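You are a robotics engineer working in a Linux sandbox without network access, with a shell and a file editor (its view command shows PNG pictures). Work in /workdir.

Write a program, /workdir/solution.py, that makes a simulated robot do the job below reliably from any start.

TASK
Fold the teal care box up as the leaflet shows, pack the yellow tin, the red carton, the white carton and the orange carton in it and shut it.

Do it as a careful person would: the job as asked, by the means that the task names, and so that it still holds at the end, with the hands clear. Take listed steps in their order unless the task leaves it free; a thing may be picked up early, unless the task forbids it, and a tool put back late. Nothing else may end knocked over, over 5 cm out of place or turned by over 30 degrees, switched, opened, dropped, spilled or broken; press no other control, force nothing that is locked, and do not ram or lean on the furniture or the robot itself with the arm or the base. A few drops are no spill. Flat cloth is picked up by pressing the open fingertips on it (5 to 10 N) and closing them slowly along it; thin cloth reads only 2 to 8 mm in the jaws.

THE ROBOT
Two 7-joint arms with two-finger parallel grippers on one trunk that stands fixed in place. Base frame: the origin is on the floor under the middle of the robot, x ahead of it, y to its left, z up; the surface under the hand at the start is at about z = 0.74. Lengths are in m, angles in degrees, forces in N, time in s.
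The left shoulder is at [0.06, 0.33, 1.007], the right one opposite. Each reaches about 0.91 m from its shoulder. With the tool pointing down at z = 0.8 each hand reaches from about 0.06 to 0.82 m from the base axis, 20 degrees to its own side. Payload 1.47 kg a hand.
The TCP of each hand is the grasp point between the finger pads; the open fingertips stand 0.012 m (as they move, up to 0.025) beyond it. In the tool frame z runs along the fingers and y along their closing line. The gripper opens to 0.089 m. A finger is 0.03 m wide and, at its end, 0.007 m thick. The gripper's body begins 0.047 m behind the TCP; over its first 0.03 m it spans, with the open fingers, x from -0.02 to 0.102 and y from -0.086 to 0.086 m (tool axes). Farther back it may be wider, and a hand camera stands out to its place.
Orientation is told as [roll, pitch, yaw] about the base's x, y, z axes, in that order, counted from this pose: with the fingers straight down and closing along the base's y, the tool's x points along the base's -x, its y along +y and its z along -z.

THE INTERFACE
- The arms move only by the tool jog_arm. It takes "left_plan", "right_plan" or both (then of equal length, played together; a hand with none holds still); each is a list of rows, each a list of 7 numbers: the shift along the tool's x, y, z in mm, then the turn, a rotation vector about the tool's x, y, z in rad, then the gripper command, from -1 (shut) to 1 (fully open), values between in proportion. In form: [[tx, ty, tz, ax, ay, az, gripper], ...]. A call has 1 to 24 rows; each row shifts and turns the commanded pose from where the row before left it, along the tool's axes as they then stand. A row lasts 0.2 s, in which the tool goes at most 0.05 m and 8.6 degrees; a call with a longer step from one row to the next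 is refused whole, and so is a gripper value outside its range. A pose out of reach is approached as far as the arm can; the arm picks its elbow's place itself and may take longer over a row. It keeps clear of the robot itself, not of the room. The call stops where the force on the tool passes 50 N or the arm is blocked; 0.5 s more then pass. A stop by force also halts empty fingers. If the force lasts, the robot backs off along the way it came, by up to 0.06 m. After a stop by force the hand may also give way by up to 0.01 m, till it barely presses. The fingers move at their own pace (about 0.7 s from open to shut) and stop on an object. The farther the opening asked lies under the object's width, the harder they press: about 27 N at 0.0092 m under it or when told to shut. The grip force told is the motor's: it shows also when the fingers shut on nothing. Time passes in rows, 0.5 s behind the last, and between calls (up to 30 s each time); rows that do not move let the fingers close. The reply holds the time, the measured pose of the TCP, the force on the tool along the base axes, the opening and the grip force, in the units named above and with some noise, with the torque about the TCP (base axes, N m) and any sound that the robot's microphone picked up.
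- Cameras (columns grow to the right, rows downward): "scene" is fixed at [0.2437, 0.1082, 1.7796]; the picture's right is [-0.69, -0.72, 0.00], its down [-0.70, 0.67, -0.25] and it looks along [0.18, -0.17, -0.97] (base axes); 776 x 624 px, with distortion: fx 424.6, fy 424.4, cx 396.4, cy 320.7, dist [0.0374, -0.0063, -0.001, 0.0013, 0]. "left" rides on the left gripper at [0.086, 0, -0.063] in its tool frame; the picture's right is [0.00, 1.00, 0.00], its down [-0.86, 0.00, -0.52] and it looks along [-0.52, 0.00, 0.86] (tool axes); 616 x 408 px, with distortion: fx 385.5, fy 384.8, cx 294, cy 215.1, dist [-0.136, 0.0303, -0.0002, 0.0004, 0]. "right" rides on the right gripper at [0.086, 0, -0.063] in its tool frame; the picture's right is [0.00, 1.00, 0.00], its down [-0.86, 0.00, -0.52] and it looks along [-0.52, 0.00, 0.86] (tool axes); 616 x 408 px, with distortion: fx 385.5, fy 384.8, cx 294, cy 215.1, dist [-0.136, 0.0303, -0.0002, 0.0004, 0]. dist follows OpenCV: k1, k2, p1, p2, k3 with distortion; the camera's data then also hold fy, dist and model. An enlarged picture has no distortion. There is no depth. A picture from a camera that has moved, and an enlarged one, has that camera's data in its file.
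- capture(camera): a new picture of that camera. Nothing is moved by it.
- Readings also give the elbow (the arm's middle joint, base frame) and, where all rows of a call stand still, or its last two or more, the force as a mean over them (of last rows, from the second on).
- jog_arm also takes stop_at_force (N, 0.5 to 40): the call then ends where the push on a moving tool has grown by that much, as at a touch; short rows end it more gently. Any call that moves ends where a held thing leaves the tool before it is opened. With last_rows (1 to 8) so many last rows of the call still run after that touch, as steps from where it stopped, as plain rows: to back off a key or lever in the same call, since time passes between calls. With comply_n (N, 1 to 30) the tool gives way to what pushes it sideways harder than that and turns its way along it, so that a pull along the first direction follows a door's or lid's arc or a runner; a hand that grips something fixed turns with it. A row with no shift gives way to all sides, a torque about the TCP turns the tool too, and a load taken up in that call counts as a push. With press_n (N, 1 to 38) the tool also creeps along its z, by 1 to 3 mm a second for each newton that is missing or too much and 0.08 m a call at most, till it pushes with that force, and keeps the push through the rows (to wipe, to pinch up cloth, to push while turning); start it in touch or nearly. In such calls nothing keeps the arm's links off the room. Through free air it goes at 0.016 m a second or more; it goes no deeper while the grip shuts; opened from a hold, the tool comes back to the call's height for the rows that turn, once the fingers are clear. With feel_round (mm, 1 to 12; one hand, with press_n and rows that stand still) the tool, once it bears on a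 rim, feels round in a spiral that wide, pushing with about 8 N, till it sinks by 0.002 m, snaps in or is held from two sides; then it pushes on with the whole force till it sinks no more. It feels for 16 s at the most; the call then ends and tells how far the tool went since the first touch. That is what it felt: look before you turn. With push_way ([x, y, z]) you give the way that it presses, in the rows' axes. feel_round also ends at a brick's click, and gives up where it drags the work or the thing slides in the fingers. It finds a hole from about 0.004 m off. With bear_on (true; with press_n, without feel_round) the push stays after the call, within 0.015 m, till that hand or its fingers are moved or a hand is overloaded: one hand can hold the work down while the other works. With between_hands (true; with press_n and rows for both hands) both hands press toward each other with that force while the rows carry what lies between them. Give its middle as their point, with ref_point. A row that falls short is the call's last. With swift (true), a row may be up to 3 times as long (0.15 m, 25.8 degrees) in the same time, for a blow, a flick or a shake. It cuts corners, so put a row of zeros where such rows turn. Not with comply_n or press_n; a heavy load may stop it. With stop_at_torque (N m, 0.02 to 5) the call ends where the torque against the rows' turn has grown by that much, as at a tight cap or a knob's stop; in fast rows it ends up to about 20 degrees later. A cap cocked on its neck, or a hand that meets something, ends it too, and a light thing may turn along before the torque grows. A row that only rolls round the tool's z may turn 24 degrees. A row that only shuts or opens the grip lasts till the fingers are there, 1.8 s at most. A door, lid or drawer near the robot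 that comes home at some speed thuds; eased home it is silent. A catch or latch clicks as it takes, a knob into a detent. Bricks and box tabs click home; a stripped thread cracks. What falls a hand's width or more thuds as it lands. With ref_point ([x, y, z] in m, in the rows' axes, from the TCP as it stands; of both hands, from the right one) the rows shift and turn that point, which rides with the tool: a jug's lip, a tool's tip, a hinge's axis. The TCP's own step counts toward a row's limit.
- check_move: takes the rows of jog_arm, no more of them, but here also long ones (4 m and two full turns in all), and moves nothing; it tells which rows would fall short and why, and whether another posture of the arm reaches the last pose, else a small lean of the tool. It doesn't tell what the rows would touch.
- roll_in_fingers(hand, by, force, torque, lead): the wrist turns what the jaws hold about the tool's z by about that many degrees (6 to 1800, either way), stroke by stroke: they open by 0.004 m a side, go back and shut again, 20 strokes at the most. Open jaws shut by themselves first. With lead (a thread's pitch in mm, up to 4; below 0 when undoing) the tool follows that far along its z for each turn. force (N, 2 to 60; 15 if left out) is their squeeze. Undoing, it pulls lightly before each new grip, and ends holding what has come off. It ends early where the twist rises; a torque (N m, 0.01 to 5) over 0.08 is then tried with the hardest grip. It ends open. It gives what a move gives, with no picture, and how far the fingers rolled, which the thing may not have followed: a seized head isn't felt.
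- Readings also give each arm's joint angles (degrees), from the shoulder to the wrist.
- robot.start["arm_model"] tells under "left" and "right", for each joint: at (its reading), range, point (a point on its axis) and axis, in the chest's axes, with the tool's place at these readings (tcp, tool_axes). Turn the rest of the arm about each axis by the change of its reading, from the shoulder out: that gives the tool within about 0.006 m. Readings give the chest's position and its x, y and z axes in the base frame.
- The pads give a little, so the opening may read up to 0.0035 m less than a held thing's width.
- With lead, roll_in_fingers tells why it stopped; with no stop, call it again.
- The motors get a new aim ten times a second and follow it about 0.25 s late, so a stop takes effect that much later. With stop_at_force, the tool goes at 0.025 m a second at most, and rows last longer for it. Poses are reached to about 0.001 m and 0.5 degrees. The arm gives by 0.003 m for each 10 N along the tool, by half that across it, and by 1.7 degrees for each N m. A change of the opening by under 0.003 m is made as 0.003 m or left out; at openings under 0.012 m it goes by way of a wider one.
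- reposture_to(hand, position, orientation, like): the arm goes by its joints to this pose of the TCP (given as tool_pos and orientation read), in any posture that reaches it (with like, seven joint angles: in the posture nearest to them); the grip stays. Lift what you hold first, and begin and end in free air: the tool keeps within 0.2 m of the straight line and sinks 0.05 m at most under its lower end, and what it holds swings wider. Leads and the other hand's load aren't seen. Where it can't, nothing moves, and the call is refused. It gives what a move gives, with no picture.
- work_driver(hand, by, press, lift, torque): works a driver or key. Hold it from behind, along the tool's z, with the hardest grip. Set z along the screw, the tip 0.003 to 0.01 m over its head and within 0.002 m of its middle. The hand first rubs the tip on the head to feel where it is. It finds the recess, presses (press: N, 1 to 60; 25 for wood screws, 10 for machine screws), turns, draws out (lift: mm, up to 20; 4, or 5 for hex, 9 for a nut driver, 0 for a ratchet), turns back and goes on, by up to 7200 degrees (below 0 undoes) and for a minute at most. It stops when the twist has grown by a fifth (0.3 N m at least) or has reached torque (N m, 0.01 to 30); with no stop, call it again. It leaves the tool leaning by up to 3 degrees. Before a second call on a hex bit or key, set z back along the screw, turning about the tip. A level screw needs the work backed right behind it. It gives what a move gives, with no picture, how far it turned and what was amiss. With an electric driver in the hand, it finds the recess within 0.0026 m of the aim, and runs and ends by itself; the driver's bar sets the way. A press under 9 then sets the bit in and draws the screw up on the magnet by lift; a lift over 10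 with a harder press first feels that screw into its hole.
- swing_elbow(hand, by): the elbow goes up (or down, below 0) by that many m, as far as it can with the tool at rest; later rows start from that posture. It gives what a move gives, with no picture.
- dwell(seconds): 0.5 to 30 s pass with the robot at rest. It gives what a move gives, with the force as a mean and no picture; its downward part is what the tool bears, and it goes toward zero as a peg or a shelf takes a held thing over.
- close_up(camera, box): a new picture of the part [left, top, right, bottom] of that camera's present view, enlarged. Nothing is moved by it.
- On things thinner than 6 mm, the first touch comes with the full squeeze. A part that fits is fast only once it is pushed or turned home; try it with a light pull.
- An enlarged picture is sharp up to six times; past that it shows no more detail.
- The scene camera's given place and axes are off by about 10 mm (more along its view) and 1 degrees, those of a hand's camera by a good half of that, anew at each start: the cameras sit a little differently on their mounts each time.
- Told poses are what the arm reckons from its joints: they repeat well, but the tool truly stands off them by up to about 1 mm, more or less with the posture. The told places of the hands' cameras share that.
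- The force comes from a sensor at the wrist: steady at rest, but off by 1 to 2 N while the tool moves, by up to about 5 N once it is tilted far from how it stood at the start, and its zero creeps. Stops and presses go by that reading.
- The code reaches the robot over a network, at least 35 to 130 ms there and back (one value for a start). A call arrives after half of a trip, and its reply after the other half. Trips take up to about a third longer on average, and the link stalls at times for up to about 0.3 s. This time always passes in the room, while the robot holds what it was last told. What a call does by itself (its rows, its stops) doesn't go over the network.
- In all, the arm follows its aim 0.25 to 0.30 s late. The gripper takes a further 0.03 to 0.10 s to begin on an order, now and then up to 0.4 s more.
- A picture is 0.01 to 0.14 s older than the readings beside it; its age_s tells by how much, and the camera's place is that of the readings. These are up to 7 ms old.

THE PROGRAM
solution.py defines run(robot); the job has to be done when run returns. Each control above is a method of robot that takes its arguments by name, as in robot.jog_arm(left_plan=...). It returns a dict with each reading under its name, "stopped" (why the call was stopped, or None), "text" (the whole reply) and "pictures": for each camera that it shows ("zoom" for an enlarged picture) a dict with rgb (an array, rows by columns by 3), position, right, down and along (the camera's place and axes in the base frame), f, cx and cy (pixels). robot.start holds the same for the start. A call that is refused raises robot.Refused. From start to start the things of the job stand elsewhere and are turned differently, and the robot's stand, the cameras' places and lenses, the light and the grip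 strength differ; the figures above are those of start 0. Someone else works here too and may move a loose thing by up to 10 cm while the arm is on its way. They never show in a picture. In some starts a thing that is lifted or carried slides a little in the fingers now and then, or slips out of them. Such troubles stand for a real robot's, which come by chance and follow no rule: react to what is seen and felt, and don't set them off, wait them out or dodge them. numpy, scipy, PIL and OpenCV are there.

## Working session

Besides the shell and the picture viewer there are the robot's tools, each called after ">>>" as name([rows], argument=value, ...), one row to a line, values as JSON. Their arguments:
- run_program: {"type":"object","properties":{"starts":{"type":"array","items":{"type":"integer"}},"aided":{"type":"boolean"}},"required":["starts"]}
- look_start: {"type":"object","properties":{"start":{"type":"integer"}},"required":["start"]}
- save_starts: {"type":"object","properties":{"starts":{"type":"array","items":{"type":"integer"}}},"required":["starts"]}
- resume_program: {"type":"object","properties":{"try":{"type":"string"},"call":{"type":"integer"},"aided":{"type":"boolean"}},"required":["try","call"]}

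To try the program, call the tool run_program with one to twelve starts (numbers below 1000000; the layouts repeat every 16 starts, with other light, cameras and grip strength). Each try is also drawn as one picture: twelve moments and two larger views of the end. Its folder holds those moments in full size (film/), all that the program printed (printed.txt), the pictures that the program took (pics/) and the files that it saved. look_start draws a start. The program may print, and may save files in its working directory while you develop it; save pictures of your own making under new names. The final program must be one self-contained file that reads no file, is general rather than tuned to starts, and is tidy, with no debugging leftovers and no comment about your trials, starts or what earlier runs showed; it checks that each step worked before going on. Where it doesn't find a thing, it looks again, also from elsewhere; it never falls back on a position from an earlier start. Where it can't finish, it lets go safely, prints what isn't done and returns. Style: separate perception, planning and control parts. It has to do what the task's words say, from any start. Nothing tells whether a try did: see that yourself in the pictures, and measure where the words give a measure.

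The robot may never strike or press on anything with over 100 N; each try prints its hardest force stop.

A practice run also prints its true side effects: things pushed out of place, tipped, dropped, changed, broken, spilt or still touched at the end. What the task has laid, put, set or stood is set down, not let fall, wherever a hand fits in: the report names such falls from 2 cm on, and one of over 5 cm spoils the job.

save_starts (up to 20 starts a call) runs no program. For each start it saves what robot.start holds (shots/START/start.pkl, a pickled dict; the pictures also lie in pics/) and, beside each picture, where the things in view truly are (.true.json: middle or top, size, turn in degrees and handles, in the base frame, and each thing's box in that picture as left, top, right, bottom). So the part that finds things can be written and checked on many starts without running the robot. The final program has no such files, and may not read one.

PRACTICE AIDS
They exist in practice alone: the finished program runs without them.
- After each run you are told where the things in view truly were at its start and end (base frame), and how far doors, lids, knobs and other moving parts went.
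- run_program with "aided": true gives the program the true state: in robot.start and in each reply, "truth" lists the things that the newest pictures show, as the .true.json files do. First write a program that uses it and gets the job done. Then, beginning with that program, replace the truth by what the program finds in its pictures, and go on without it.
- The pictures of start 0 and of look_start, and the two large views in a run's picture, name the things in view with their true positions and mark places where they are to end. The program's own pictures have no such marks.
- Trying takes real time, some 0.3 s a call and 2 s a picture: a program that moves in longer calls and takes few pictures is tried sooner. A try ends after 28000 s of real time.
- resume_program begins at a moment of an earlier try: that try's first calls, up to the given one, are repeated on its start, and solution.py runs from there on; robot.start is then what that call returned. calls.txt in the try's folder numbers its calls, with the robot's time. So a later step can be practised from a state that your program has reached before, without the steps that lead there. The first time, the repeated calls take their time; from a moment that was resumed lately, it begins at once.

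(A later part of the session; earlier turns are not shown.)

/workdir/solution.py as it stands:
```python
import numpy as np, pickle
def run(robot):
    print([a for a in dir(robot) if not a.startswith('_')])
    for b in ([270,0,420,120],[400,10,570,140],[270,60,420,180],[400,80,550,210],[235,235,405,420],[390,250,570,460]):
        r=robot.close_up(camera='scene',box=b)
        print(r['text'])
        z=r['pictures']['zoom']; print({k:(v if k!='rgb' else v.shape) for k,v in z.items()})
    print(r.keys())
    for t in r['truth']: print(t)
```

>>> run_program(starts=[3], aided=true)

```text
start 3: the program ran to its end; ended at 1 s after 6 calls; force stops 0; side effects: none; picture: runs/002_start3/film.png
truly, at the start (base frame, m): teal care box middle [0.612, -0.19, 0.741], turned 3.0 degrees; yellow tin middle [0.72, 0.224, 0.75], turned 55.0 degrees; teal care box inside top [0.612, -0.188, 0.743], turned 3.0 degrees; red carton middle [0.524, 0.265, 0.75], turned 102.0 degrees; white carton middle [0.505, -0.397, 0.749], turned 117.0 degrees; orange carton middle [0.712, -0.453, 0.75], turned 111.0 degrees; teal care box left front ear middle [0.49, -0.304, 0.741], turned to -0.0 degrees (shut 90.0, open 0.0); teal care box inner wall middle [0.62, -0.354, 0.741], turned to -0.0 degrees (shut 90.0, open 0.0); teal care box wall top middle [0.619, -0.326, 0.741], turned to -0.0 degrees (shut 90.0, open 0.0); teal care box front wall middle [0.617, -0.297, 0.741], turned to -0.0 degrees (shut 90.0, open 0.0); teal care box left lid wing middle [0.485, 0.017, 0.741], turned to 0.0 degrees (shut 90.0, open 0.0); teal care box lid flap middle [0.597, 0.116, 0.741], turned to 0.0 degrees (shut 90.0, open 0.0); teal care box left side middle [0.485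, -0.196, 0.741], turned to 0.0 degrees (shut 90.0, open 0.0); teal care box lid middle [0.602, 0.019, 0.741], turned to 0.0 degrees (shut 90.0, open 0.0); teal care box left back ear middle [0.48, -0.09, 0.741], turned to 0.0 degrees (shut 90.0, open 0.0); teal care box right front ear middle [0.744, -0.291, 0.741], turned to -0.0 degrees (shut 90.0, open 0.0)
truly, at the end (base frame, m): teal care box middle [0.612, -0.19, 0.741], turned 3.0 degrees; yellow tin middle [0.72, 0.224, 0.75], turned 55.0 degrees; teal care box inside top [0.612, -0.188, 0.743], turned 3.0 degrees; red carton middle [0.524, 0.265, 0.75], turned 102.0 degrees; white carton middle [0.505, -0.397, 0.749], turned 117.0 degrees; orange carton middle [0.712, -0.453, 0.75], turned 111.0 degrees; teal care box left front ear middle [0.49, -0.304, 0.741], turned to -0.0 degrees (shut 90.0, open 0.0); teal care box inner wall middle [0.62, -0.354, 0.741], turned to -0.0 degrees (shut 90.0, open 0.0); teal care box wall top middle [0.619, -0.326, 0.741], turned to -0.0 degrees (shut 90.0, open 0.0); teal care box front wall middle [0.617, -0.297, 0.741], turned to -0.0 degrees (shut 90.0, open 0.0); teal care box left lid wing middle [0.485, 0.017, 0.741], turned to 0.0 degrees (shut 90.0, open 0.0); teal care box lid flap middle [0.597, 0.116, 0.741], turned to 0.0 degrees (shut 90.0, open 0.0); teal care box left side middle [0.485, -0.196, 0.741], turned to 0.0 degrees (shut 90.0, open 0.0); teal care box lid middle [0.602, 0.019, 0.741], turned to 0.0 degrees (shut 90.0, open 0.0); teal care box left back ear middle [0.48, -0.09, 0.741], turned to 0.0 degrees (shut 90.0, open 0.0); teal care box right front ear middle [0.744, -0.291, 0.741], turned to -0.0 degrees (shut 90.0, open 0.0)
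truly, parts that move: teal care box left front ear turns from 90 (shut) to 0 (open) degrees: -0 at the start, -0 to -0 on the way, -0 at the end; teal care box inner wall turns from 90 (shut) to 0 (open) degrees: -0 at the start, -0 to -0 on the way, -0 at the end; teal care box wall top turns from 90 (shut) to 0 (open) degrees: -0 at the start, -0 to -0 on the way, -0 at the end; teal care box front wall turns from 90 (shut) to 0 (open) degrees: -0 at the start, -0 to -0 on the way, -0 at the end; teal care box left lid wing turns from 90 (shut) to 0 (open) degrees: 0 at the start, 0 to 0 on the way, 0 at the end; teal care box lid flap turns from 90 (shut) to 0 (open) degrees: 0 at the start, 0 to 0 on the way, 0 at the end; teal care box left side turns from 90 (shut) to 0 (open) degrees: 0 at the start, 0 to 0 on the way, 0 at the end; teal care box lid turns from 90 (shut) to 0 (open) degrees: 0 at the start, 0 to 0 on the way, 0 at the end
ed carton', 'centre': [0.524, 0.265, 0.75], 'size': [0.07, 0.042, 0.02], 'yaw': 102.0, 'tilt': 0, 'foot_top_z': [0.74, 0.76]}
{'name': 'white carton', 'centre': [0.505, -0.397, 0.749], 'size': [0.08, 0.036, 0.018], 'yaw': 117.0, 'tilt': 0, 'foot_top_z': [0.74, 0.758]}
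{'name': 'orange carton', 'centre': [0.712, -0.453, 0.75], 'size': [0.06, 0.034, 0.02], 'yaw': 111.0, 'tilt': 0, 'foot_top_z': [0.74, 0.76]}
{'name': 'teal care box left front ear', 'centre': [0.49, -0.304, 0.741], 'handles': [[0.502, -0.326, 0.741]], 'moves': 'turns', 'axis': [-1.0, -0.05, 0.0], 'pivot': [0.488, -0.274, 0.741], 'now': -0.0, 'shut_open': [90.0, 0.0]}
{'name': 'teal care box inner wall', 'centre': [0.62, -0.354, 0.741], 'handles': [[0.621, -0.372, 0.741]], 'moves': 'turns', 'axis': [-1.0, -0.05, 0.0], 'pivot': [0.619, -0.329, 0.741], 'now': -0.0, 'shut_open': [90.0, 0.0]}
{'name': 'teal care box wall top', 'centre': [0.619, -0.326, 0.741], 'moves': 'turns', 'axis': [-1.0, -0.05, 0.0], 'pivot': [0.618, -0.323, 0.741], 'now': -0.0, 'shut_open': [90.0, 0.0]}
{'name': 'teal care box front wall', 'centre': [0.617, -0.297, 0.741], 'moves': 'turns', 'axis': [-1.0, -0.05, 0.0], 'pivot': [0.616, -0.272, 0.741], 'now': -0.0, 'shut_open': [90.0, 0.0]}
{'name': 'teal care box left lid wing', 'centre': [0.485, 0.017, 0.741], 'handles': [[0.469, 0.028, 0.741]], 'moves': 'turns', 'axis': [-0.05, 1.0, 0.0], 'pivot': [0.505, 0.014, 0.741], 'now': 0.0, 'shut_open': [90.0, 0.0]}
{'name': 'teal care box lid flap', 'centre': [0.597, 0.116, 0.741], 'handles': [[0.597, 0.13, 0.741]], 'moves': 'turns', 'axis': [1.0, 0.05, 0.0], 'pivot': [0.598, 0.095, 0.741], 'now': 0.0, 'shut_open': [90.0, 0.0]}
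{'name': 'teal care box left side', 'centre': [0.485, -0.196, 0.741], 'moves': 'turns', 'axis': [-0.05, 1.0, 0.0], 'pivot': [0.511, -0.195, 0.741], 'now': 0.0, 'shut_open': [90.0, 0.0]}
{'name': 'teal care box lid', 'centre': [0.602, 0.019, 0.741], 'moves': 'turns', 'axis': [1.0, 0.05, 0.0], 'pivot': [0.606, -0.058, 0.741], 'now': 0.0, 'shut_open': [90.0, 0.0]}
{'name': 'teal care box left back ear', 'centre': [0.48, -0.09, 0.741], 'handles': [[0.489, -0.067, 0.741]], 'moves': 'turns', 'axis': [1.0, 0.05, 0.0], 'pivot': [0.481, -0.118, 0.741], 'now': 0.0, 'shut_open': [90.0, 0.0]}
{'name': 'teal care box right front ear', 'centre': [0.744, -0.291, 0.741], 'handles': [[0.741, -0.314, 0.741]], 'moves': 'turns', 'axis': [-1.0, -0.05, 0.0], 'pivot': [0.743, -0.262, 0.741], 'now': -0.0, 'shut_open': [90.0, 0.0]}
```

```bash
cd /workdir; ls -R runs/002_start3; head -c 1800 runs/002_start3/printed.txt; cat runs/002_start3/calls.txt; python3 - <<'E'
from PIL import Image
import glob
f=sorted(glob.glob('runs/002_start3/pics/*zoom*.png'))
print(f,[Image.open(x).size for x in f])
W=Image.new('RGB',(776*2,624*2))
for i in range(4): W.paste(Image.open(f[i]),((i%2)*776,(i//2)*624))
W.save('/tmp/a.png')
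W=Image.new('RGB',(776*2,700))
for i in range(2): W.paste(Image.open(f[4+i]),((i%2)*776,0))
W.save('/tmp/b.png')
E
```

```text
runs/002_start3:
calls.txt
film
film.png
pics
printed.txt
solution.py

runs/002_start3/film:
00_0s.png
01_0s.png
02_0s.png
03_0s.png
04_0s.png
05_0s.png
06_1s.png
07_1s.png
08_1s.png
09_1s.png
10_1s.png
11_1s.png

runs/002_start3/pics:
000_left.json
000_left.png
000_right.json
000_right.png
000_scene.json
000_scene.png
001_zoom.json
001_zoom.png
002_zoom.json
002_zoom.png
003_zoom.json
003_zoom.png
004_zoom.json
004_zoom.png
005_zoom.json
005_zoom.png
006_zoom.json
006_zoom.png
['Refused', 'start']
5.20 times; it has an f, cx and cy of its own
{'position': array([ 0.4602, -0.1281,  1.8223]), 'right': array([ 0.2152, -0.9766,  0.    ]), 'down': array([-0.9604, -0.2116, -0.1814]), 'along': array([ 0.1772,  0.039 , -0.9834]), 'f': 3373.9, 'cx': 654.0, 'cy': 1652.2, 'age_s': 0.083, 'rgb': (628, 776, 3)}
4.59 times; it has an f, cx and cy of its own
{'position': array([ 0.4602, -0.1281,  1.8223]), 'right': array([ 0.2152, -0.9766,  0.    ]), 'down': array([-0.9604, -0.2116, -0.1814]), 'along': array([ 0.1772,  0.039 , -0.9834]), 'f': 2981.9, 'cx': -15.7, 'cy': 1433.7, 'age_s': 0.069, 'rgb': (628, 776, 3)}
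5.19 times; it has an f, cx and cy of its own
{'position': array([ 0.4602, -0.1281,  1.8223]), 'right': array([ 0.2152, -0.9766,  0.    ]), 'down': array([-0.9604, -0.2116, -0.1814]), 'along': array([ 0.1772,  0.039 , -0.9834]), 'f': 3366.5, 'cx': 653.9, 'cy': 1349.6, 'age_s': 0.112, 'rgb': (628, 776, 3)}
4.87 times; it has an f, cx and cy of its own
{'position': array([ 0.4602, -0.1281,  1.8223]), 'right': array([ 0.2152, -0.9766,  0.    ]), 'down': array([-0.9604, -0.2116, -0.1814]), 'along': array([ 0.1772,  0.039 , -0.9834]), 'f': 3160.0, 'cx': 7.4, 'cy': 1164.9, 'age_s': 0.089, 'rgb': (628, 776, 3)}
3.40 times; it has an f, cx and cy of its own
{'position': array([ 0.4602, -0.1281,  1.8223]), 'right': array([ 0.2152, -0.9766,  0.    ]), 'down': array([-0.9604, -0.2116, -0.1814]), 'along': array([ 0.1772,  0.039 , -0.9834]), 'f': 2206.5, 'cx': 647.3, 'cy': 291.0, 'age_s': 0.065, 'rgb': (628, 776, 3)}
2.99 times; it has an f, cx and cy of its own
{'position': array([ 0.4602, -0.1281,  1.8223]), 'right': array([ 0.2152, -0.9766,  0.    ]), 'down': array([-0.9604, -0.2116, -0.1814]), 'along': array([ 0.1772,  0.039 , -0.9834]), 'f': 1943.1, 'cx':1 0.2 s close_up
2 0.3 s close_up
3 0.4 s close_up
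4 0.6 s close_up
5 0.7 s close_up
6 0.8 s close_up
['runs/002_start3/pics/001_zoom.png', 'runs/002_start3/pics/002_zoom.png', 'runs/002_start3/pics/003_zoom.png', 'runs/002_start3/pics/004_zoom.png', 'runs/002_start3/pics/005_zoom.png', 'runs/002_start3/pics/006_zoom.png'] [(776, 628), (776, 628), (776, 628), (776, 628), (776, 628), (776, 628)]
```

View /tmp/a.png

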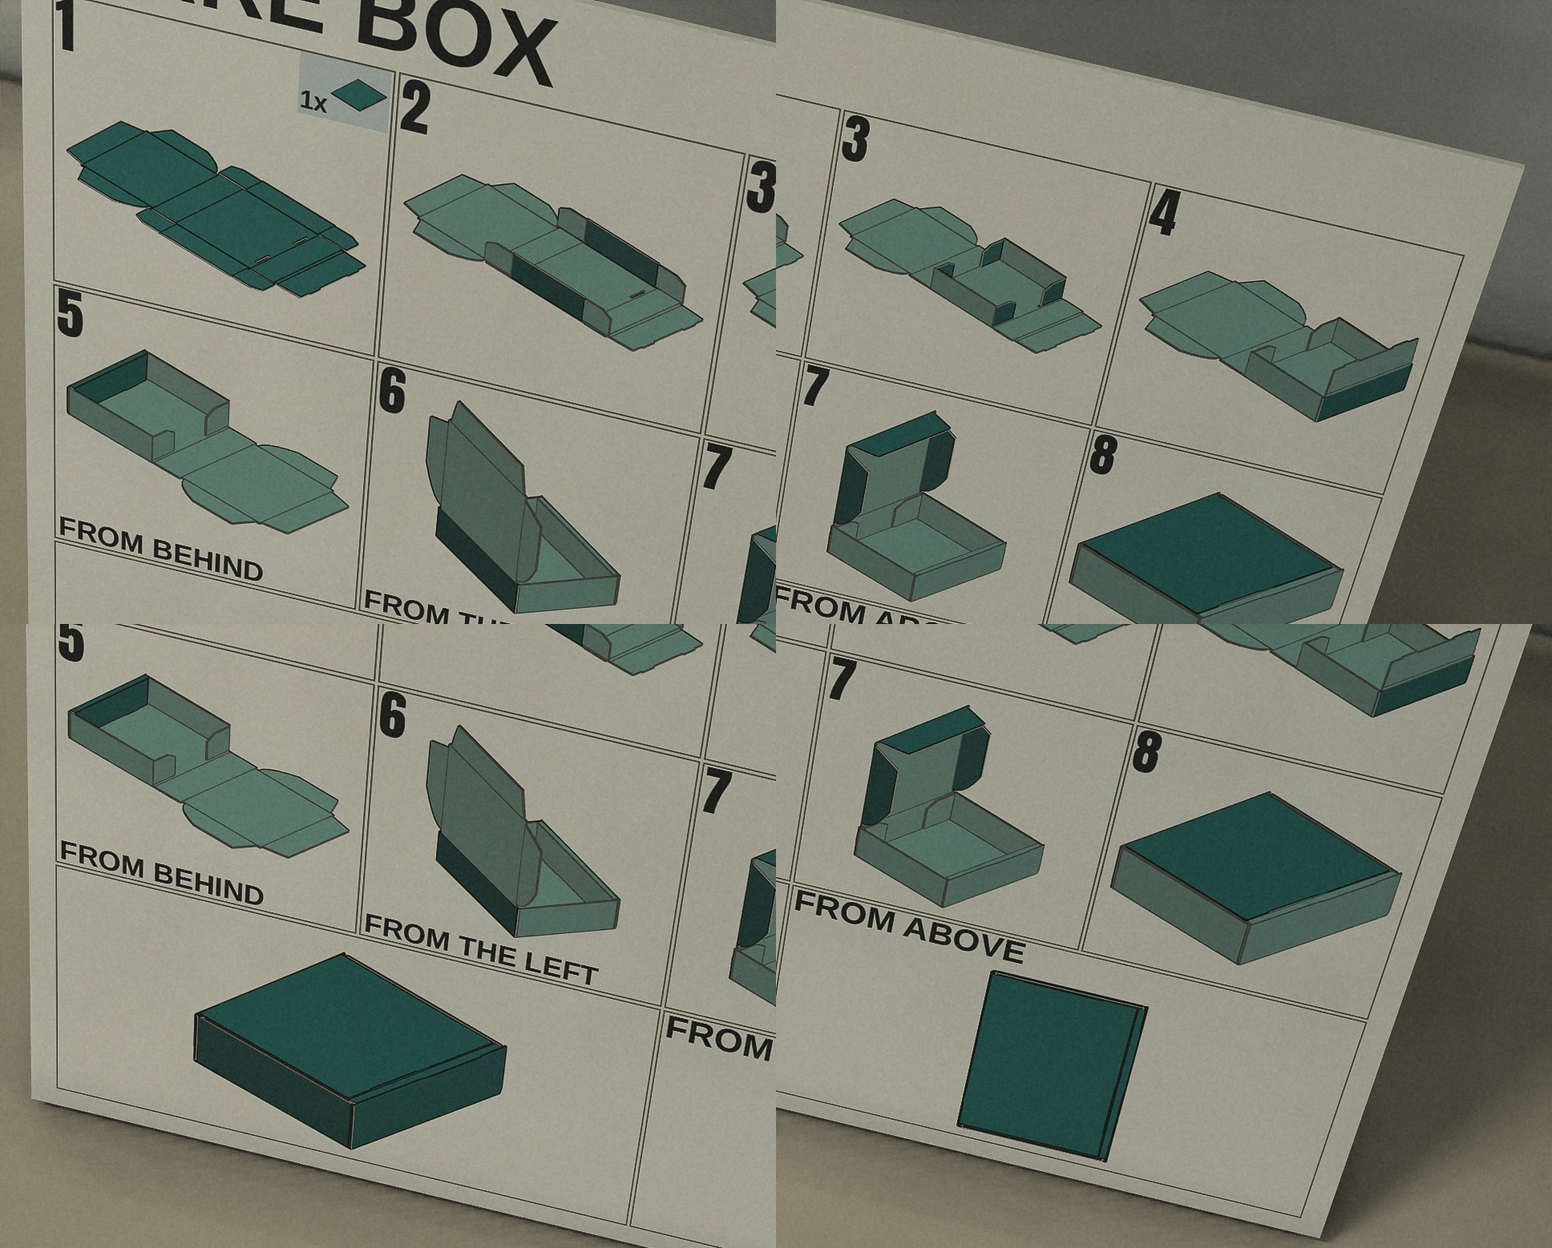

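View /tmp/b.png

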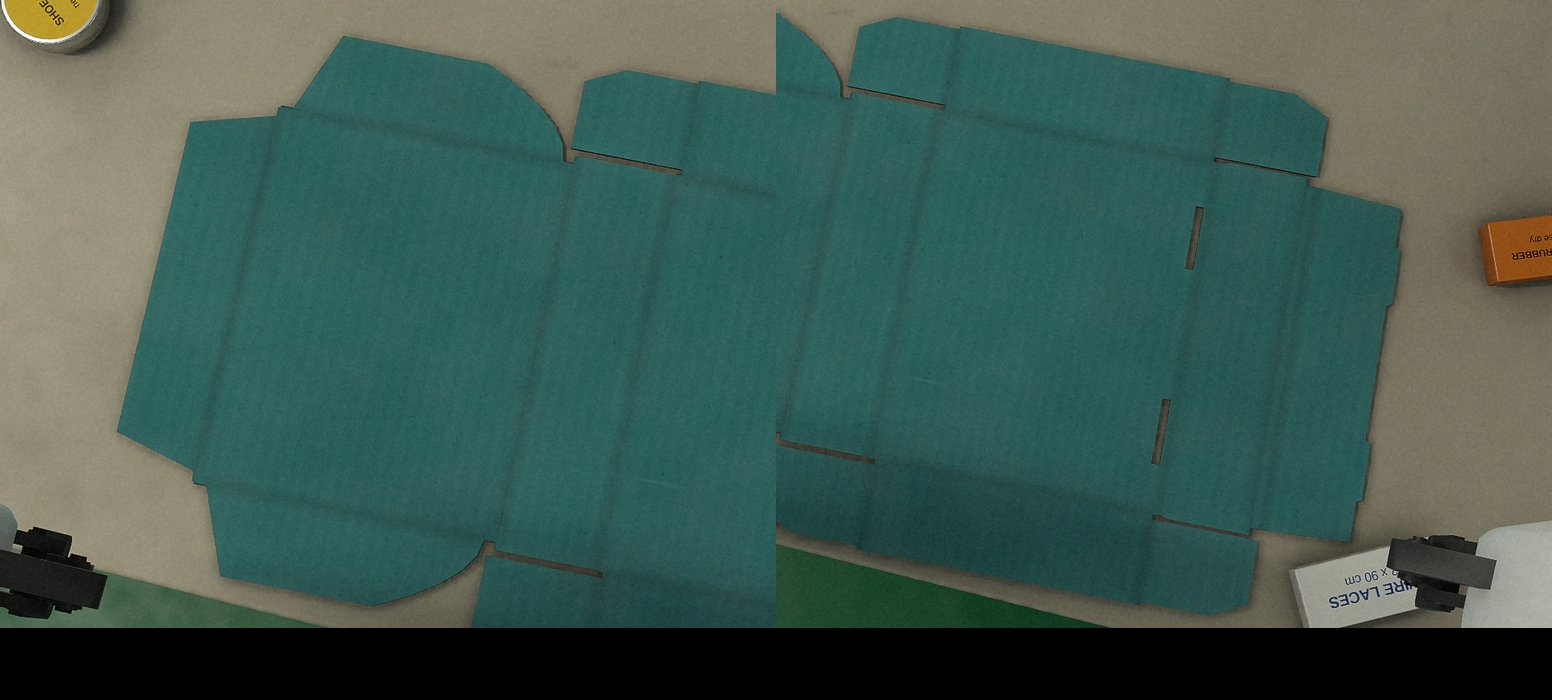

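```bash
cd /workdir; mkdir -p dev; cat > dev/geo.py <<'E'
import json,numpy as np
from scipy.optimize import least_squares
obs=[]
for s in range(16):
    seen={}
    for c in ['scene','left','right']:
        for t in json.load(open(f'shots/{s}/pics/000_{c}.true.json'))['things']: seen[t['name']]=t
    b=seen['teal care box']
    obs.append((s,b,seen))
keys={}
rows=[]
for s,b,seen in obs:
    for n,t in seen.items():
        if n.startswith('teal care box '):
            for f in('centre','pivot'):
                if f in t: rows.append((s,(n[14:],f),t[f][:2]))
            if 'handles' in t: rows.append((s,(n[14:],'h'),t['handles'][0][:2]))
ks=sorted({r[1] for r in rows}); ki={k:i for i,k in enumerate(ks)}
def res(x):
    P=x[:48].reshape(16,3);Q=x[48:].reshape(-1,2);r=[]
    for s,k,v in rows:
        c,sn=np.cos(P[s,2]),np.sin(P[s,2]);q=Q[ki[k]]
        r+= [P[s,0]+c*q[0]-sn*q[1]-v[0],P[s,1]+sn*q[0]+c*q[1]-v[1]]
    for s,b,_ in obs: r+=[P[s,0]-b['centre'][0],P[s,1]-b['centre'][1],(P[s,2]-np.radians(b['yaw']))*.05]
    r+=[Q[ki[('lid flap','pivot')]][0]*10]
    return np.array(r)
x0=np.r_[np.array([[*b['centre'][:2],np.radians(b['yaw'])] for s,b,_ in obs]).ravel(),np.zeros(2*len(ks))]
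r=least_squares(res,x0);print(np.std(r.fun))
for k in ks: print(k,np.round(r.x[48:].reshape(-1,2)[ki[k]]*1000,1),sum(1 for a in rows if a[1]==k))
np.save('dev/true_poses.npy',r.x[:48].reshape(16,3))
for s,b,seen in obs:
    if 'leaflet' in seen: print(seen['leaflet'])
E
python3 dev/geo.py
cat > dev/lib0.py <<'E'
import numpy as np, pickle, time
from scipy.spatial.transform import Rotation as Rot
R0=np.diag([-1.,1,-1])
def ori(rpy): return Rot.from_euler('xyz',rpy,degrees=True).as_matrix()@R0
def rpy(R): return Rot.from_matrix(R@R0).as_euler('xyz',degrees=True)
def rot(axis,deg): 
    a=np.array(axis,float); return Rot.from_rotvec(a/np.linalg.norm(a)*np.radians(deg)).as_matrix()
A=lambda *a: np.array(a,float)
class Rob:
    def __init__(s,robot):
        s.r=robot; s.last=robot.start; s.g={}
        s.cmd={}
        for h in('left','right'):
            s.cmd[h]=s.pose(h); s.g[h]=float(np.clip(s.last[h+'_gripper_width']/0.0887*2-1,-1,1))
        s.n=0
    def pose(s,h): return np.array(s.last[h+'_tool_pos']),ori(s.last[h+'_orientation'])
    def F(s,h): return np.array(s.last[h+'_ft_force'])
    def call(s,name,**k):
        r=getattr(s.r,name)(**k); s.n+=1
        if 'left_tool_pos' in r: s.last=r
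        return r
    def interp(s,h,wps,step,astep):
        p,R=s.cmd[h]; g=s.g[h]; segs=[]
        for w in wps:
            p1=p if w[0] is None else np.array(w[0],float); R1=R if w[1] is None else w[1]; g1=g if len(w)<3 or w[2] is None else w[2]
            n=max(1,int(np.ceil(np.linalg.norm(p1-p)/step-1e-6)),int(np.ceil(np.degrees(Rot.from_matrix(R.T@R1).magnitude())/astep-1e-6)))
            segs.append([p,R,p1,R1,g1,n]); p,R,g=p1,R1,g1
        return segs
    def move(s,left=None,right=None,step=0.04,astep=8,hold=0,**kw):
        W={h:w for h,w in(('left',left),('right',right)) if w}
        m=max(len(w) for w in W.values())
        S={h:s.interp(h,list(w)+[(None,None)]*(m-len(w)),step,astep) for h,w in W.items()}
        P={h:[] for h in W}
        for i in range(m):
            n=max(S[h][i][5] for h in W)
            for h in W:
                p,R,p1,R1,g,_=S[h][i]; rv=Rot.from_matrix(R.T@R1).as_rotvec()
                for k in range(1,n+1): P[h].append((p+(p1-p)*k/n,R@Rot.from_rotvec(rv*k/n).as_matrix(),g))
        for h in W: P[h]+=[P[h][-1]]*hold
        N=len(P[h])
        for a in range(0,N,24):
            k=dict(kw)
            for h in W:
                p,R=s.cmd[h]; rows=[]
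                for p1,R1,g in P[h][a:a+24]:
                    rows.append([*(R.T@(p1-p)*1000),*Rot.from_matrix(R.T@R1).as_rotvec(),g]); p,R=p1,R1
                k[h+'_plan']=[[float(x) for x in r] for r in rows]; s.cmd[h]=(p,R); s.g[h]=g
            r=s.call('jog_arm',**k)
            s.err={h:(s.pose(h)[0]-s.cmd[h][0]) for h in W}
            if r['stopped'] or s.resync:
                for h in W: s.cmd[h]=s.pose(h)
            if r['stopped']: print('STOP',r['stopped']); break
        return r
    resync=False
    def show(s,tag='',hs=('left','right')):
        print(tag,'t',s.last['time'],*[f"| {h[0]} {s.last[h+'_tool_pos']} {s.last[h+'_orientation']} F{s.last[h+'_ft_force']} w{s.last[h+'_gripper_width']}" for h in hs])
    def zoom(s,P,half,cam='scene'):
        c=s.r.start['pictures'][cam] if cam in s.r.start.get('pictures',{}) else s.scene
        d=np.array(P)-c['position']; z=d@c['along']; u=c['cx']+c['f']*(d@c['right'])/z; v=c['cy']+c['f']*(d@c['down'])/z; w=c['f']*half/z
        b=[int(max(0,u-w)),int(max(0,v-w*.8)),int(min(775,u+w)),int(min(623,v+w*.8))]
        return s.call('close_up',camera=cam,box=b)
E
cat > dev/e1.py <<'E'
def run(robot):
    b=Rob(robot)
    P=A(0.55,-0.1,1.15)
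    r=b.move(right=[(P,ori([90,0,0]))]); b.show('a'); print(r['text'],list(r.keys()),list(r['pictures'].keys()))
    b.zoom(P+A(0,-0.05,0),0.14)
    b.move(right=[(P,ori([0,0,90])@R0@ori([0,-90,0]))]); b.show('b'); print(b.last['right_joint angles'])
    b.zoom(P+A(0,-0.05,0),0.14)
    b.zoom(P+A(0,-0.02,0),0.08)
    b.move(right=[(None,None,0)],hold=4); b.show('half')
    b.zoom(P+A(0,-0.02,0),0.08)
    b.move(right=[(None,None,-1)],hold=4); b.show('shut')
    b.zoom(P+A(0,-0.02,0),0.08)
    b.zoom(P+A(0,-0.1,0),0.22)
E
cat dev/lib0.py dev/e1.py > solution.py
```

```text
0.0002746242728326399
('back wall', 'centre') [-1.000e-01  1.073e+02] 13
('back wall', 'pivot') [-0.  81.6] 13
('front wall', 'centre') [-1.000e-01 -1.073e+02] 13
('front wall', 'pivot') [ -0.1 -81.7] 13
('inner wall', 'centre') [  -0.  -164.6] 12
('inner wall', 'h') [   0.  -181.8] 12
('inner wall', 'pivot') [  -0.  -139.4] 12
('left back ear', 'centre') [-126.9  106.7] 10
('left back ear', 'h') [-116.9  128.9] 10
('left back ear', 'pivot') [-127.6   78.2] 10
('left front ear', 'centre') [-127.  -107.6] 12
('left front ear', 'h') [-116.7 -130.2] 12
('left front ear', 'pivot') [-127.9  -78.2] 12
('left lid wing', 'centre') [-116.7  212.7] 12
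('left lid wing', 'h') [-132.   224.4] 12
('left lid wing', 'pivot') [-96.9 209.2] 12
('left side', 'centre') [-127.3   -0. ] 7
('left side', 'pivot') [-1.014e+02  1.000e-01] 7
('lid', 'centre') [  0.  209.3] 14
('lid', 'pivot') [1.000e-01 1.326e+02] 14
('lid flap', 'centre') [-2.000e-01  3.068e+02] 14
('lid flap', 'h') [1.000e-01 3.206e+02] 14
('lid flap', 'pivot') [ -0.  285.6] 14
('right back ear', 'centre') [127.1 106.8] 9
('right back ear', 'h') [122.8 128.9] 9
('right back ear', 'pivot') [127.8  78.2] 9
('right front ear', 'centre') [ 127.1 -107.4] 8
('right front ear', 'h') [ 122.8 -130.3] 8
('right front ear', 'pivot') [127.8 -78. ] 8
('right lid wing', 'centre') [116.7 212.5] 13
('right lid wing', 'h') [131.9 224.4] 13
('right lid wing', 'pivot') [ 97.  209.4] 13
('right side', 'centre') [ 1.272e+02 -1.000e-01] 9
('right side', 'pivot') [1.017e+02 1.000e-01] 9
('wall top', 'centre') [ 1.000e-01 -1.361e+02] 13
('wall top', 'pivot') [-1.000e-01 -1.327e+02] 13
{'name': 'leaflet', 'centre': [0.784, -0.058, 0.873], 'size': [0.42, 0.193, 0.265], 'yaw': -86.0, 'tilt': 0, 'foot_top_z': [0.74, 1.005], 'box': [269, 204, 630, 450]}
```

>>> run_program(starts=[3])

```text
start 3: the program ran to its end; ended at 11 s after 10 calls; force stops 0; side effects: none; picture: runs/003_start3/film.png
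truly, at the start (base frame, m): teal care box middle [0.612, -0.19, 0.741], turned 3.0 degrees; yellow tin middle [0.72, 0.224, 0.75], turned 55.0 degrees; teal care box inside top [0.612, -0.188, 0.743], turned 3.0 degrees; red carton middle [0.524, 0.265, 0.75], turned 102.0 degrees; white carton middle [0.505, -0.397, 0.749], turned 117.0 degrees; orange carton middle [0.712, -0.453, 0.75], turned 111.0 degrees; teal care box left front ear middle [0.49, -0.304, 0.741], turned to -0.0 degrees (shut 90.0, open 0.0); teal care box inner wall middle [0.62, -0.354, 0.741], turned to -0.0 degrees (shut 90.0, open 0.0); teal care box wall top middle [0.619, -0.326, 0.741], turned to -0.0 degrees (shut 90.0, open 0.0); teal care box front wall middle [0.617, -0.297, 0.741], turned to -0.0 degrees (shut 90.0, open 0.0); teal care box left lid wing middle [0.485, 0.017, 0.741], turned to 0.0 degrees (shut 90.0, open 0.0); teal care box lid flap middle [0.597, 0.116, 0.741], turned to 0.0 degrees (shut 90.0, open 0.0); teal care box left side middle [0.485, -0.196, 0.741], turned to 0.0 degrees (shut 90.0, open 0.0); teal care box lid middle [0.602, 0.019, 0.741], turned to 0.0 degrees (shut 90.0, open 0.0); teal care box left back ear middle [0.48, -0.09, 0.741], turned to 0.0 degrees (shut 90.0, open 0.0); teal care box right front ear middle [0.744, -0.291, 0.741], turned to -0.0 degrees (shut 90.0, open 0.0)
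truly, at the end (base frame, m): teal care box middle [0.612, -0.19, 0.741], turned 3.0 degrees; yellow tin middle [0.72, 0.224, 0.75], turned 55.0 degrees; teal care box inside top [0.612, -0.188, 0.743], turned 3.0 degrees; red carton middle [0.524, 0.265, 0.75], turned 102.0 degrees; white carton middle [0.505, -0.397, 0.749], turned 117.0 degrees; orange carton middle [0.712, -0.453, 0.75], turned 111.0 degrees; teal care box left lid wing middle [0.485, 0.017, 0.741], turned to 0.0 degrees (shut 90.0, open 0.0); teal care box lid flap middle [0.597, 0.116, 0.741], turned to 0.0 degrees (shut 90.0, open 0.0); teal care box lid middle [0.602, 0.019, 0.741], turned to 0.0 degrees (shut 90.0, open 0.0); teal care box left back ear middle [0.48, -0.09, 0.741], turned to 0.0 degrees (shut 90.0, open 0.0); teal care box back wall middle [0.607, -0.083, 0.741], turned to -0.0 degrees (shut 90.0, open 0.0); teal care box right lid wing middle [0.718, 0.028, 0.741], turned to 0.0 degrees (shut 90.0, open 0.0); teal care box left side middle [0.485, -0.196, 0.741], turned to 0.0 degrees (shut 90.0, open 0.0); teal care box right back ear middle [0.734, -0.077, 0.741], turned to 0.0 degrees (shut 90.0, open 0.0)
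truly, parts that move: teal care box left front ear turns from 90 (shut) to 0 (open) degrees: -0 at the start, -0 to -0 on the way, -0 at the end; teal care box inner wall turns from 90 (shut) to 0 (open) degrees: -0 at the start, -0 to -0 on the way, -0 at the end; teal care box wall top turns from 90 (shut) to 0 (open) degrees: -0 at the start, -0 to -0 on the way, -0 at the end; teal care box front wall turns from 90 (shut) to 0 (open) degrees: -0 at the start, -0 to -0 on the way, -0 at the end; teal care box left lid wing turns from 90 (shut) to 0 (open) degrees: 0 at the start, 0 to 0 on the way, 0 at the end; teal care box lid flap turns from 90 (shut) to 0 (open) degrees: 0 at the start, 0 to 0 on the way, 0 at the end; teal care box left side turns from 90 (shut) to 0 (open) degrees: 0 at the start, 0 to 0 on the way, 0 at the end; teal care box lid turns from 90 (shut) to 0 (open) degrees: 0 at the start, 0 to 0 on the way, 0 at the end
a t 3.1 | l [0.445, 0.127, 1.0099] [0.0, 0.0, 0.0] F[0.0, -0.1, -0.4] w0.0887 | r [0.5498, -0.0994, 1.1502] [90.1, 0.2, 0.0] F[0.0, 0.6, -0.6] w0.0887
time: 3.1
left_tool_pos: [0.445, 0.127, 1.0099]
left_orientation: [0.0, 0.0, 0.0]
left_ft_force: [0.0, -0.1, -0.4]
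left_ft_torque: [0.02, 0.0, 0.0]
left_gripper_width: 0.0887
left_grip_force: 0.0
left_joint angles: [40.5, -8.2, -12.0, 118.6, -1.8, 69.5, -150.7]
left_elbow: [0.0738, 0.3321, 1.3039]
right_tool_pos: [0.5498, -0.0994, 1.1502]
right_orientation: [90.1, 0.2, 0.0]
right_ft_force: [0.0, 0.6, -0.6]
right_ft_torque: [0.03, -0.03, -0.02]
right_gripper_width: 0.0887
right_grip_force: 0.0
right_joint angles: [-71.6, 29.0, 83.6, 113.8, 69.0, 67.3, 154.3]
right_elbow: [0.1561, -0.4529, 1.26]
right joints allow a turn about the tool's z of: [20.0, -360.0]
chest position: [0.0002, -0.0001, 1.0071]
chest axes: [[1.0, 0.0, -0.0001], [0.0, 1.0, 0.0], [0.0001, 0.0, 1.0]] ['stopped', 'text', 'time', 'left_tool_pos', 'left_orientation', 'left_ft_force', 'left_ft_torque', 'left_gripper_width', 'left_grip_force', 'left_joint angles', 'left_elbow', 'right_tool_pos', 'right_orientation', 'right_ft_force', 'right_ft_torque', 'right_gripper_width', 'right_grip_force', 'right_joint angles', 'right_elbow', "right joints allow a turn about the tool's z of", 'chest position', 'chest axes', 'pictures'] []
b t 6.3 | l [0.4449, 0.127, 1.0099] [0.0, 0.0, 0.0] F[0.1, -0.1, -0.3] w0.0887 | r [0.5499, -0.1004, 1.1502] [102.3, -90.0, -12.2] F[0.1, 0.4, -0.3] w0.0887
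[-72.9, 40.3, 90.6, 114.6, 58.9, 58.1, 68.6]
half t 8.6 | l [0.445, 0.127, 1.0099] [0.0, 0.0, 0.0] F[0.1, -0.1, -0.3] w0.0887 | r [0.55, -0.0999, 1.1504] [99.0, -89.9, -8.9] F[0.0, 0.4, -0.1] w0.0445
shut t 10.7 | l [0.445, 0.127, 1.0099] [0.0, 0.0, 0.0] F[0.1, 0.0, -0.2] w0.0887 | r [0.55, -0.0999, 1.1504] [99.2, -89.9, -9.1] F[0.0, 0.6, -0.2] w0.0
```

```bash
cd /workdir; cat > dev/mont.py <<'E'
import sys,glob,os
from PIL import Image,ImageDraw
# usage: mont.py run pattern cols width [indices]
run=sorted(glob.glob('/workdir/runs/*'),key=lambda s:int(os.path.basename(s).split('_')[0]))[int(sys.argv[1])] if sys.argv[1].startswith('-') else glob.glob('/workdir/runs/'+sys.argv[1]+'*')[0]
f=sorted(glob.glob(run+'/'+sys.argv[2]))
cols=int(sys.argv[3]);w=int(sys.argv[4])
if len(sys.argv)>5:
    a=sys.argv[5]
    f=f[slice(*[int(x) if x else None for x in a.split(':')])] if ':' in a else [f[int(i)] for i in a.split(',')]
ims=[Image.open(x).convert('RGB') for x in f]
ims=[i.resize((w,int(i.height*w/i.width)),Image.LANCZOS) for i in ims]
h=max(i.height for i in ims);rows=(len(ims)+cols-1)//cols
W=Image.new('RGB',(w*min(cols,len(ims)),h*rows))
for k,i in enumerate(ims):
    ImageDraw.Draw(i).text((3,3),os.path.basename(f[k]),fill=(255,255,0))
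    W.paste(i,((k%cols)*w,(k//cols)*h))
W.save('/tmp/a.png');print(run,len(f),W.size)
E
python3 dev/mont.py -1 'pics/*zoom.png' 3 620; cat runs/003*/pics/*zoom.json
```

```text
/workdir/runs/003_start3 6 (1860, 1002)
{"position": [0.4602, -0.1281, 1.8223], "right": [0.2152, -0.9766, 0.0], "down": [-0.9604, -0.2116, -0.1814], "along": [0.1772, 0.039, -0.9834], "f": 1884.0, "cx": 276.7, "cy": 204.6, "age_s": 0.11}{"position": [0.4602, -0.1281, 1.8223], "right": [0.2152, -0.9766, 0.0], "down": [-0.9604, -0.2116, -0.1814], "along": [0.1772, 0.039, -0.9834], "f": 1884.0, "cx": 276.7, "cy": 204.6, "age_s": 0.093}{"position": [0.4602, -0.1281, 1.8223], "right": [0.2152, -0.9766, 0.0], "down": [-0.9604, -0.2116, -0.1814], "along": [0.1772, 0.039, -0.9834], "f": 3293.4, "cx": 336.9, "cy": 152.6, "age_s": 0.07}{"position": [0.4602, -0.1281, 1.8223], "right": [0.2152, -0.9766, 0.0], "down": [-0.9604, -0.2116, -0.1814], "along": [0.1772, 0.039, -0.9834], "f": 3293.4, "cx": 336.9, "cy": 152.6, "age_s": 0.087}{"position": [0.4602, -0.1281, 1.8223], "right": [0.2152, -0.9766, 0.0], "down": [-0.9604, -0.2116, -0.1814], "along": [0.1772, 0.039, -0.9834], "f": 3293.4, "cx": 336.9, "cy": 152.6, "age_s": 0.084}{"position": [0.4602, -0.1281, 1.8223], "right": [0.2152, -0.9766, 0.0], "down": [-0.9604, -0.2116, -0.1814], "along": [0.1772, 0.039, -0.9834], "f": 1195.9, "cx": 232.7, "cy": 224.7, "age_s": 0.061}
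```

View /tmp/a.png

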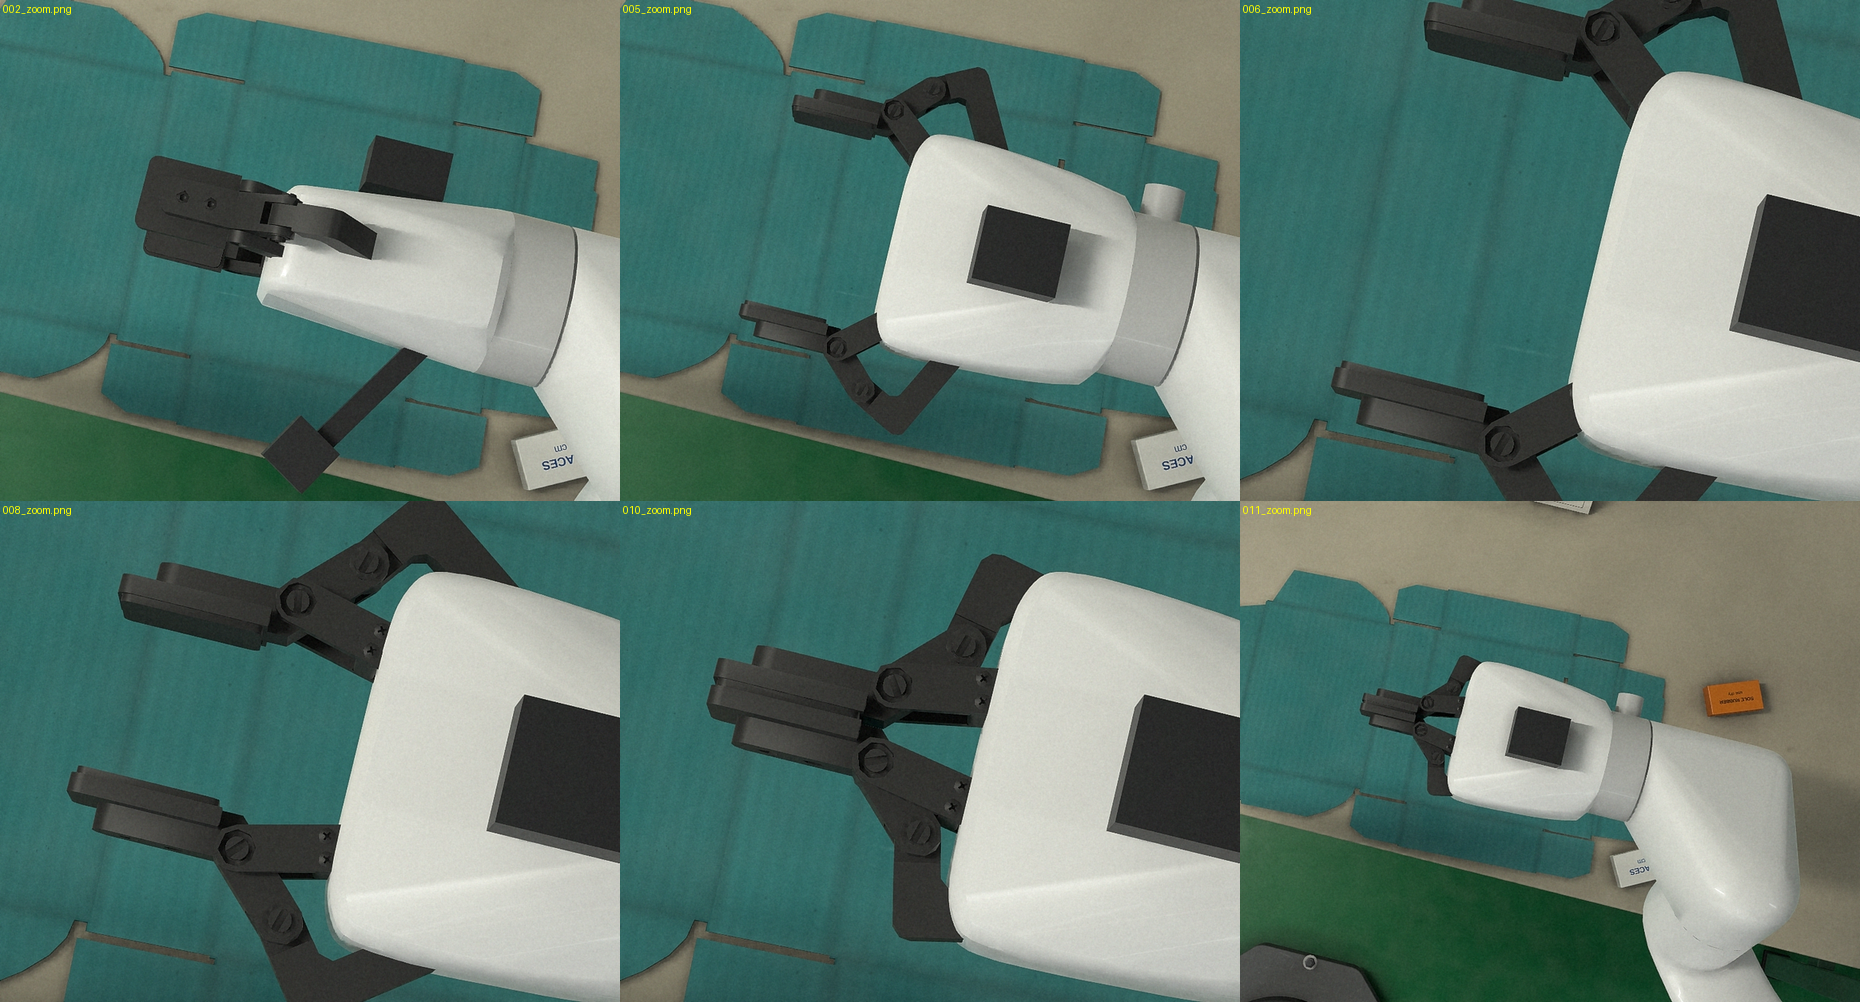

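```bash
cd /workdir; cat >> dev/lib0.py <<'E'
def tipz(w):
    return 0.0591+np.sqrt(0.055**2-(w/2+0.026-0.035)**2)+0.061-0.1498
def gcmd(w): return float(np.clip(w/0.0887*2-1,-1,1))
def T(b): 
    return {t['name'].replace('teal care box ',''):t for t in b.last.get('truth',[])}
def angs(b):
    t=T(b); x=t.get('teal care box')
    return ' '.join(f"{''.join(w[0] for w in n.split()) if ' ' in n else n}={v['now']:.0f}" for n,v in sorted(t.items()) if 'now' in v and abs(v['now'])>0.6)+(f" box={x['centre']} {x['yaw']} tilt{x['tilt']}" if x else '')
def frame(z,x):
    z=np.array(z,float);z/=np.linalg.norm(z);x=np.array(x,float);x=x-z*(x@z);x/=np.linalg.norm(x);return np.c_[x,np.cross(z,x),z]
E
cat > dev/e2.py <<'E'
def run(robot):
    b=Rob(robot)
    C=A(0.612,-0.1902,0.740); Rb=rot([0,0,1],3.2)
    W=lambda x,y,z: C+Rb@A(x,y,z)/1000
    # turn hands
    b.move(left=[(A(.5,.15,.95),ori([0,0,100])),(None,ori([0,0,180]),-1)],right=[(A(.6,-.3,.95),ori([0,0,-135])),(None,ori([0,0,-267]))])
    RL=Rb@rot([1,0,0],-35)@ori([0,0,180]); 
    tipL=W(-10,60,3)
    pl=lambda h: tipL+A(0,0,h+0.007*np.sin(np.radians(35)))-RL[:,2]*0.0245
    b.move(left=[(pl(0.05),RL),(pl(0.006),RL)]); b.show('L')
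    b.move(left=[(pl(-0.01),RL)],stop_at_force=4,step=0.004); b.show('Ltouch'); print('dz',b.pose('left')[0]-pl(0))
    b.move(left=[(None,None)],hold=4,press_n=15,push_way=list(RL.T@A(0,0,-1)),bear_on=True); b.cmd['left']=b.pose('left'); b.show('Lpress'); print(b.last['text'][:200])
    RR=Rb@rot([0,1,0],6)@ori([0,0,90])
    sg=np.sign(RR[:,1]@Rb[:,0]); off=RR@A(0,sg*0.04435,0.0123)
    pr=lambda x,z: W(x,-20,z)-off
    b.move(right=[(pr(160,60),RR),(pr(160,6),RR)]); b.show('R')
    b.move(right=[(pr(160,-6),RR)],stop_at_force=3,step=0.003); b.show('Rtouch'); 
    loc=lambda: Rb.T@(b.pose('right')[0]+b.pose('right')[1]@A(0,sg*0.04435,0.0123)-C)*1000
    print(loc())
    z0=loc()[2]
    for dz in(0,0.5,1.0,1.5):
        b.move(right=[(pr(160,z0+dz),RR)],hold=2); print(dz,loc().round(1),b.F('right'),b.err)
    b.move(right=[(pr(160,z0+0.7),RR)])
    b.move(right=[(pr(148,z0+0.7),RR)],stop_at_force=4,step=0.002); print('edge',loc().round(1),b.F('right'),b.F('left'),angs(b))
    x0=loc()[0]
    b.zoom(W(120,0,0),0.12)
    for th in(0,3,6,10,15,20,30,40,50,60):
        t=np.radians(th); r=51-0.6
        b.move(right=[(pr(x0-51+r*np.cos(t),z0+0.7+r*np.sin(t)),RR)],step=0.003,hold=2); print(th,loc().round(1),b.F('right'),b.F('left'),angs(b))
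        if th in(20,60): b.zoom(W(120,0,0),0.12); print(angs(b))
    b.move(right=[(pr(170,50),RR),(pr(170,100),RR)]); b.zoom(W(120,0,0),0.12); print(angs(b))
E
cat dev/lib0.py dev/e2.py > solution.py; python3 -c "
import numpy as np; p=np.load('dev/true_poses.npy'); p[:,2]=np.degrees(p[:,2]); print(p.round(4))"
```

```text
[[ 5.681000e-01  1.216000e-01  1.605322e+02]
 [ 5.484000e-01 -1.128000e-01 -4.946500e+00]
 [ 5.232000e-01  2.880000e-02  1.561011e+02]
 [ 6.120000e-01 -1.901000e-01  2.774500e+00]
 [ 5.373000e-01  1.049000e-01  1.513820e+01]
 [ 4.567000e-01 -2.040000e-02  3.303660e+01]
 [ 5.249000e-01 -1.032000e-01  4.336670e+01]
 [ 5.984000e-01 -6.940000e-02 -1.679610e+01]
 [ 6.526000e-01 -5.180000e-02  3.671410e+01]
 [ 3.915000e-01 -5.940000e-02  1.266800e+01]
 [ 6.032000e-01 -6.090000e-02  1.705111e+02]
 [ 4.941000e-01 -7.000000e-04  1.719870e+01]
 [ 5.693000e-01  4.160000e-02 -2.925480e+01]
 [ 6.242000e-01  1.995000e-01  1.458068e+02]
 [ 5.082000e-01 -1.121000e-01  1.411310e+01]
 [ 5.515000e-01  9.000000e-02 -1.609061e+02]]
```

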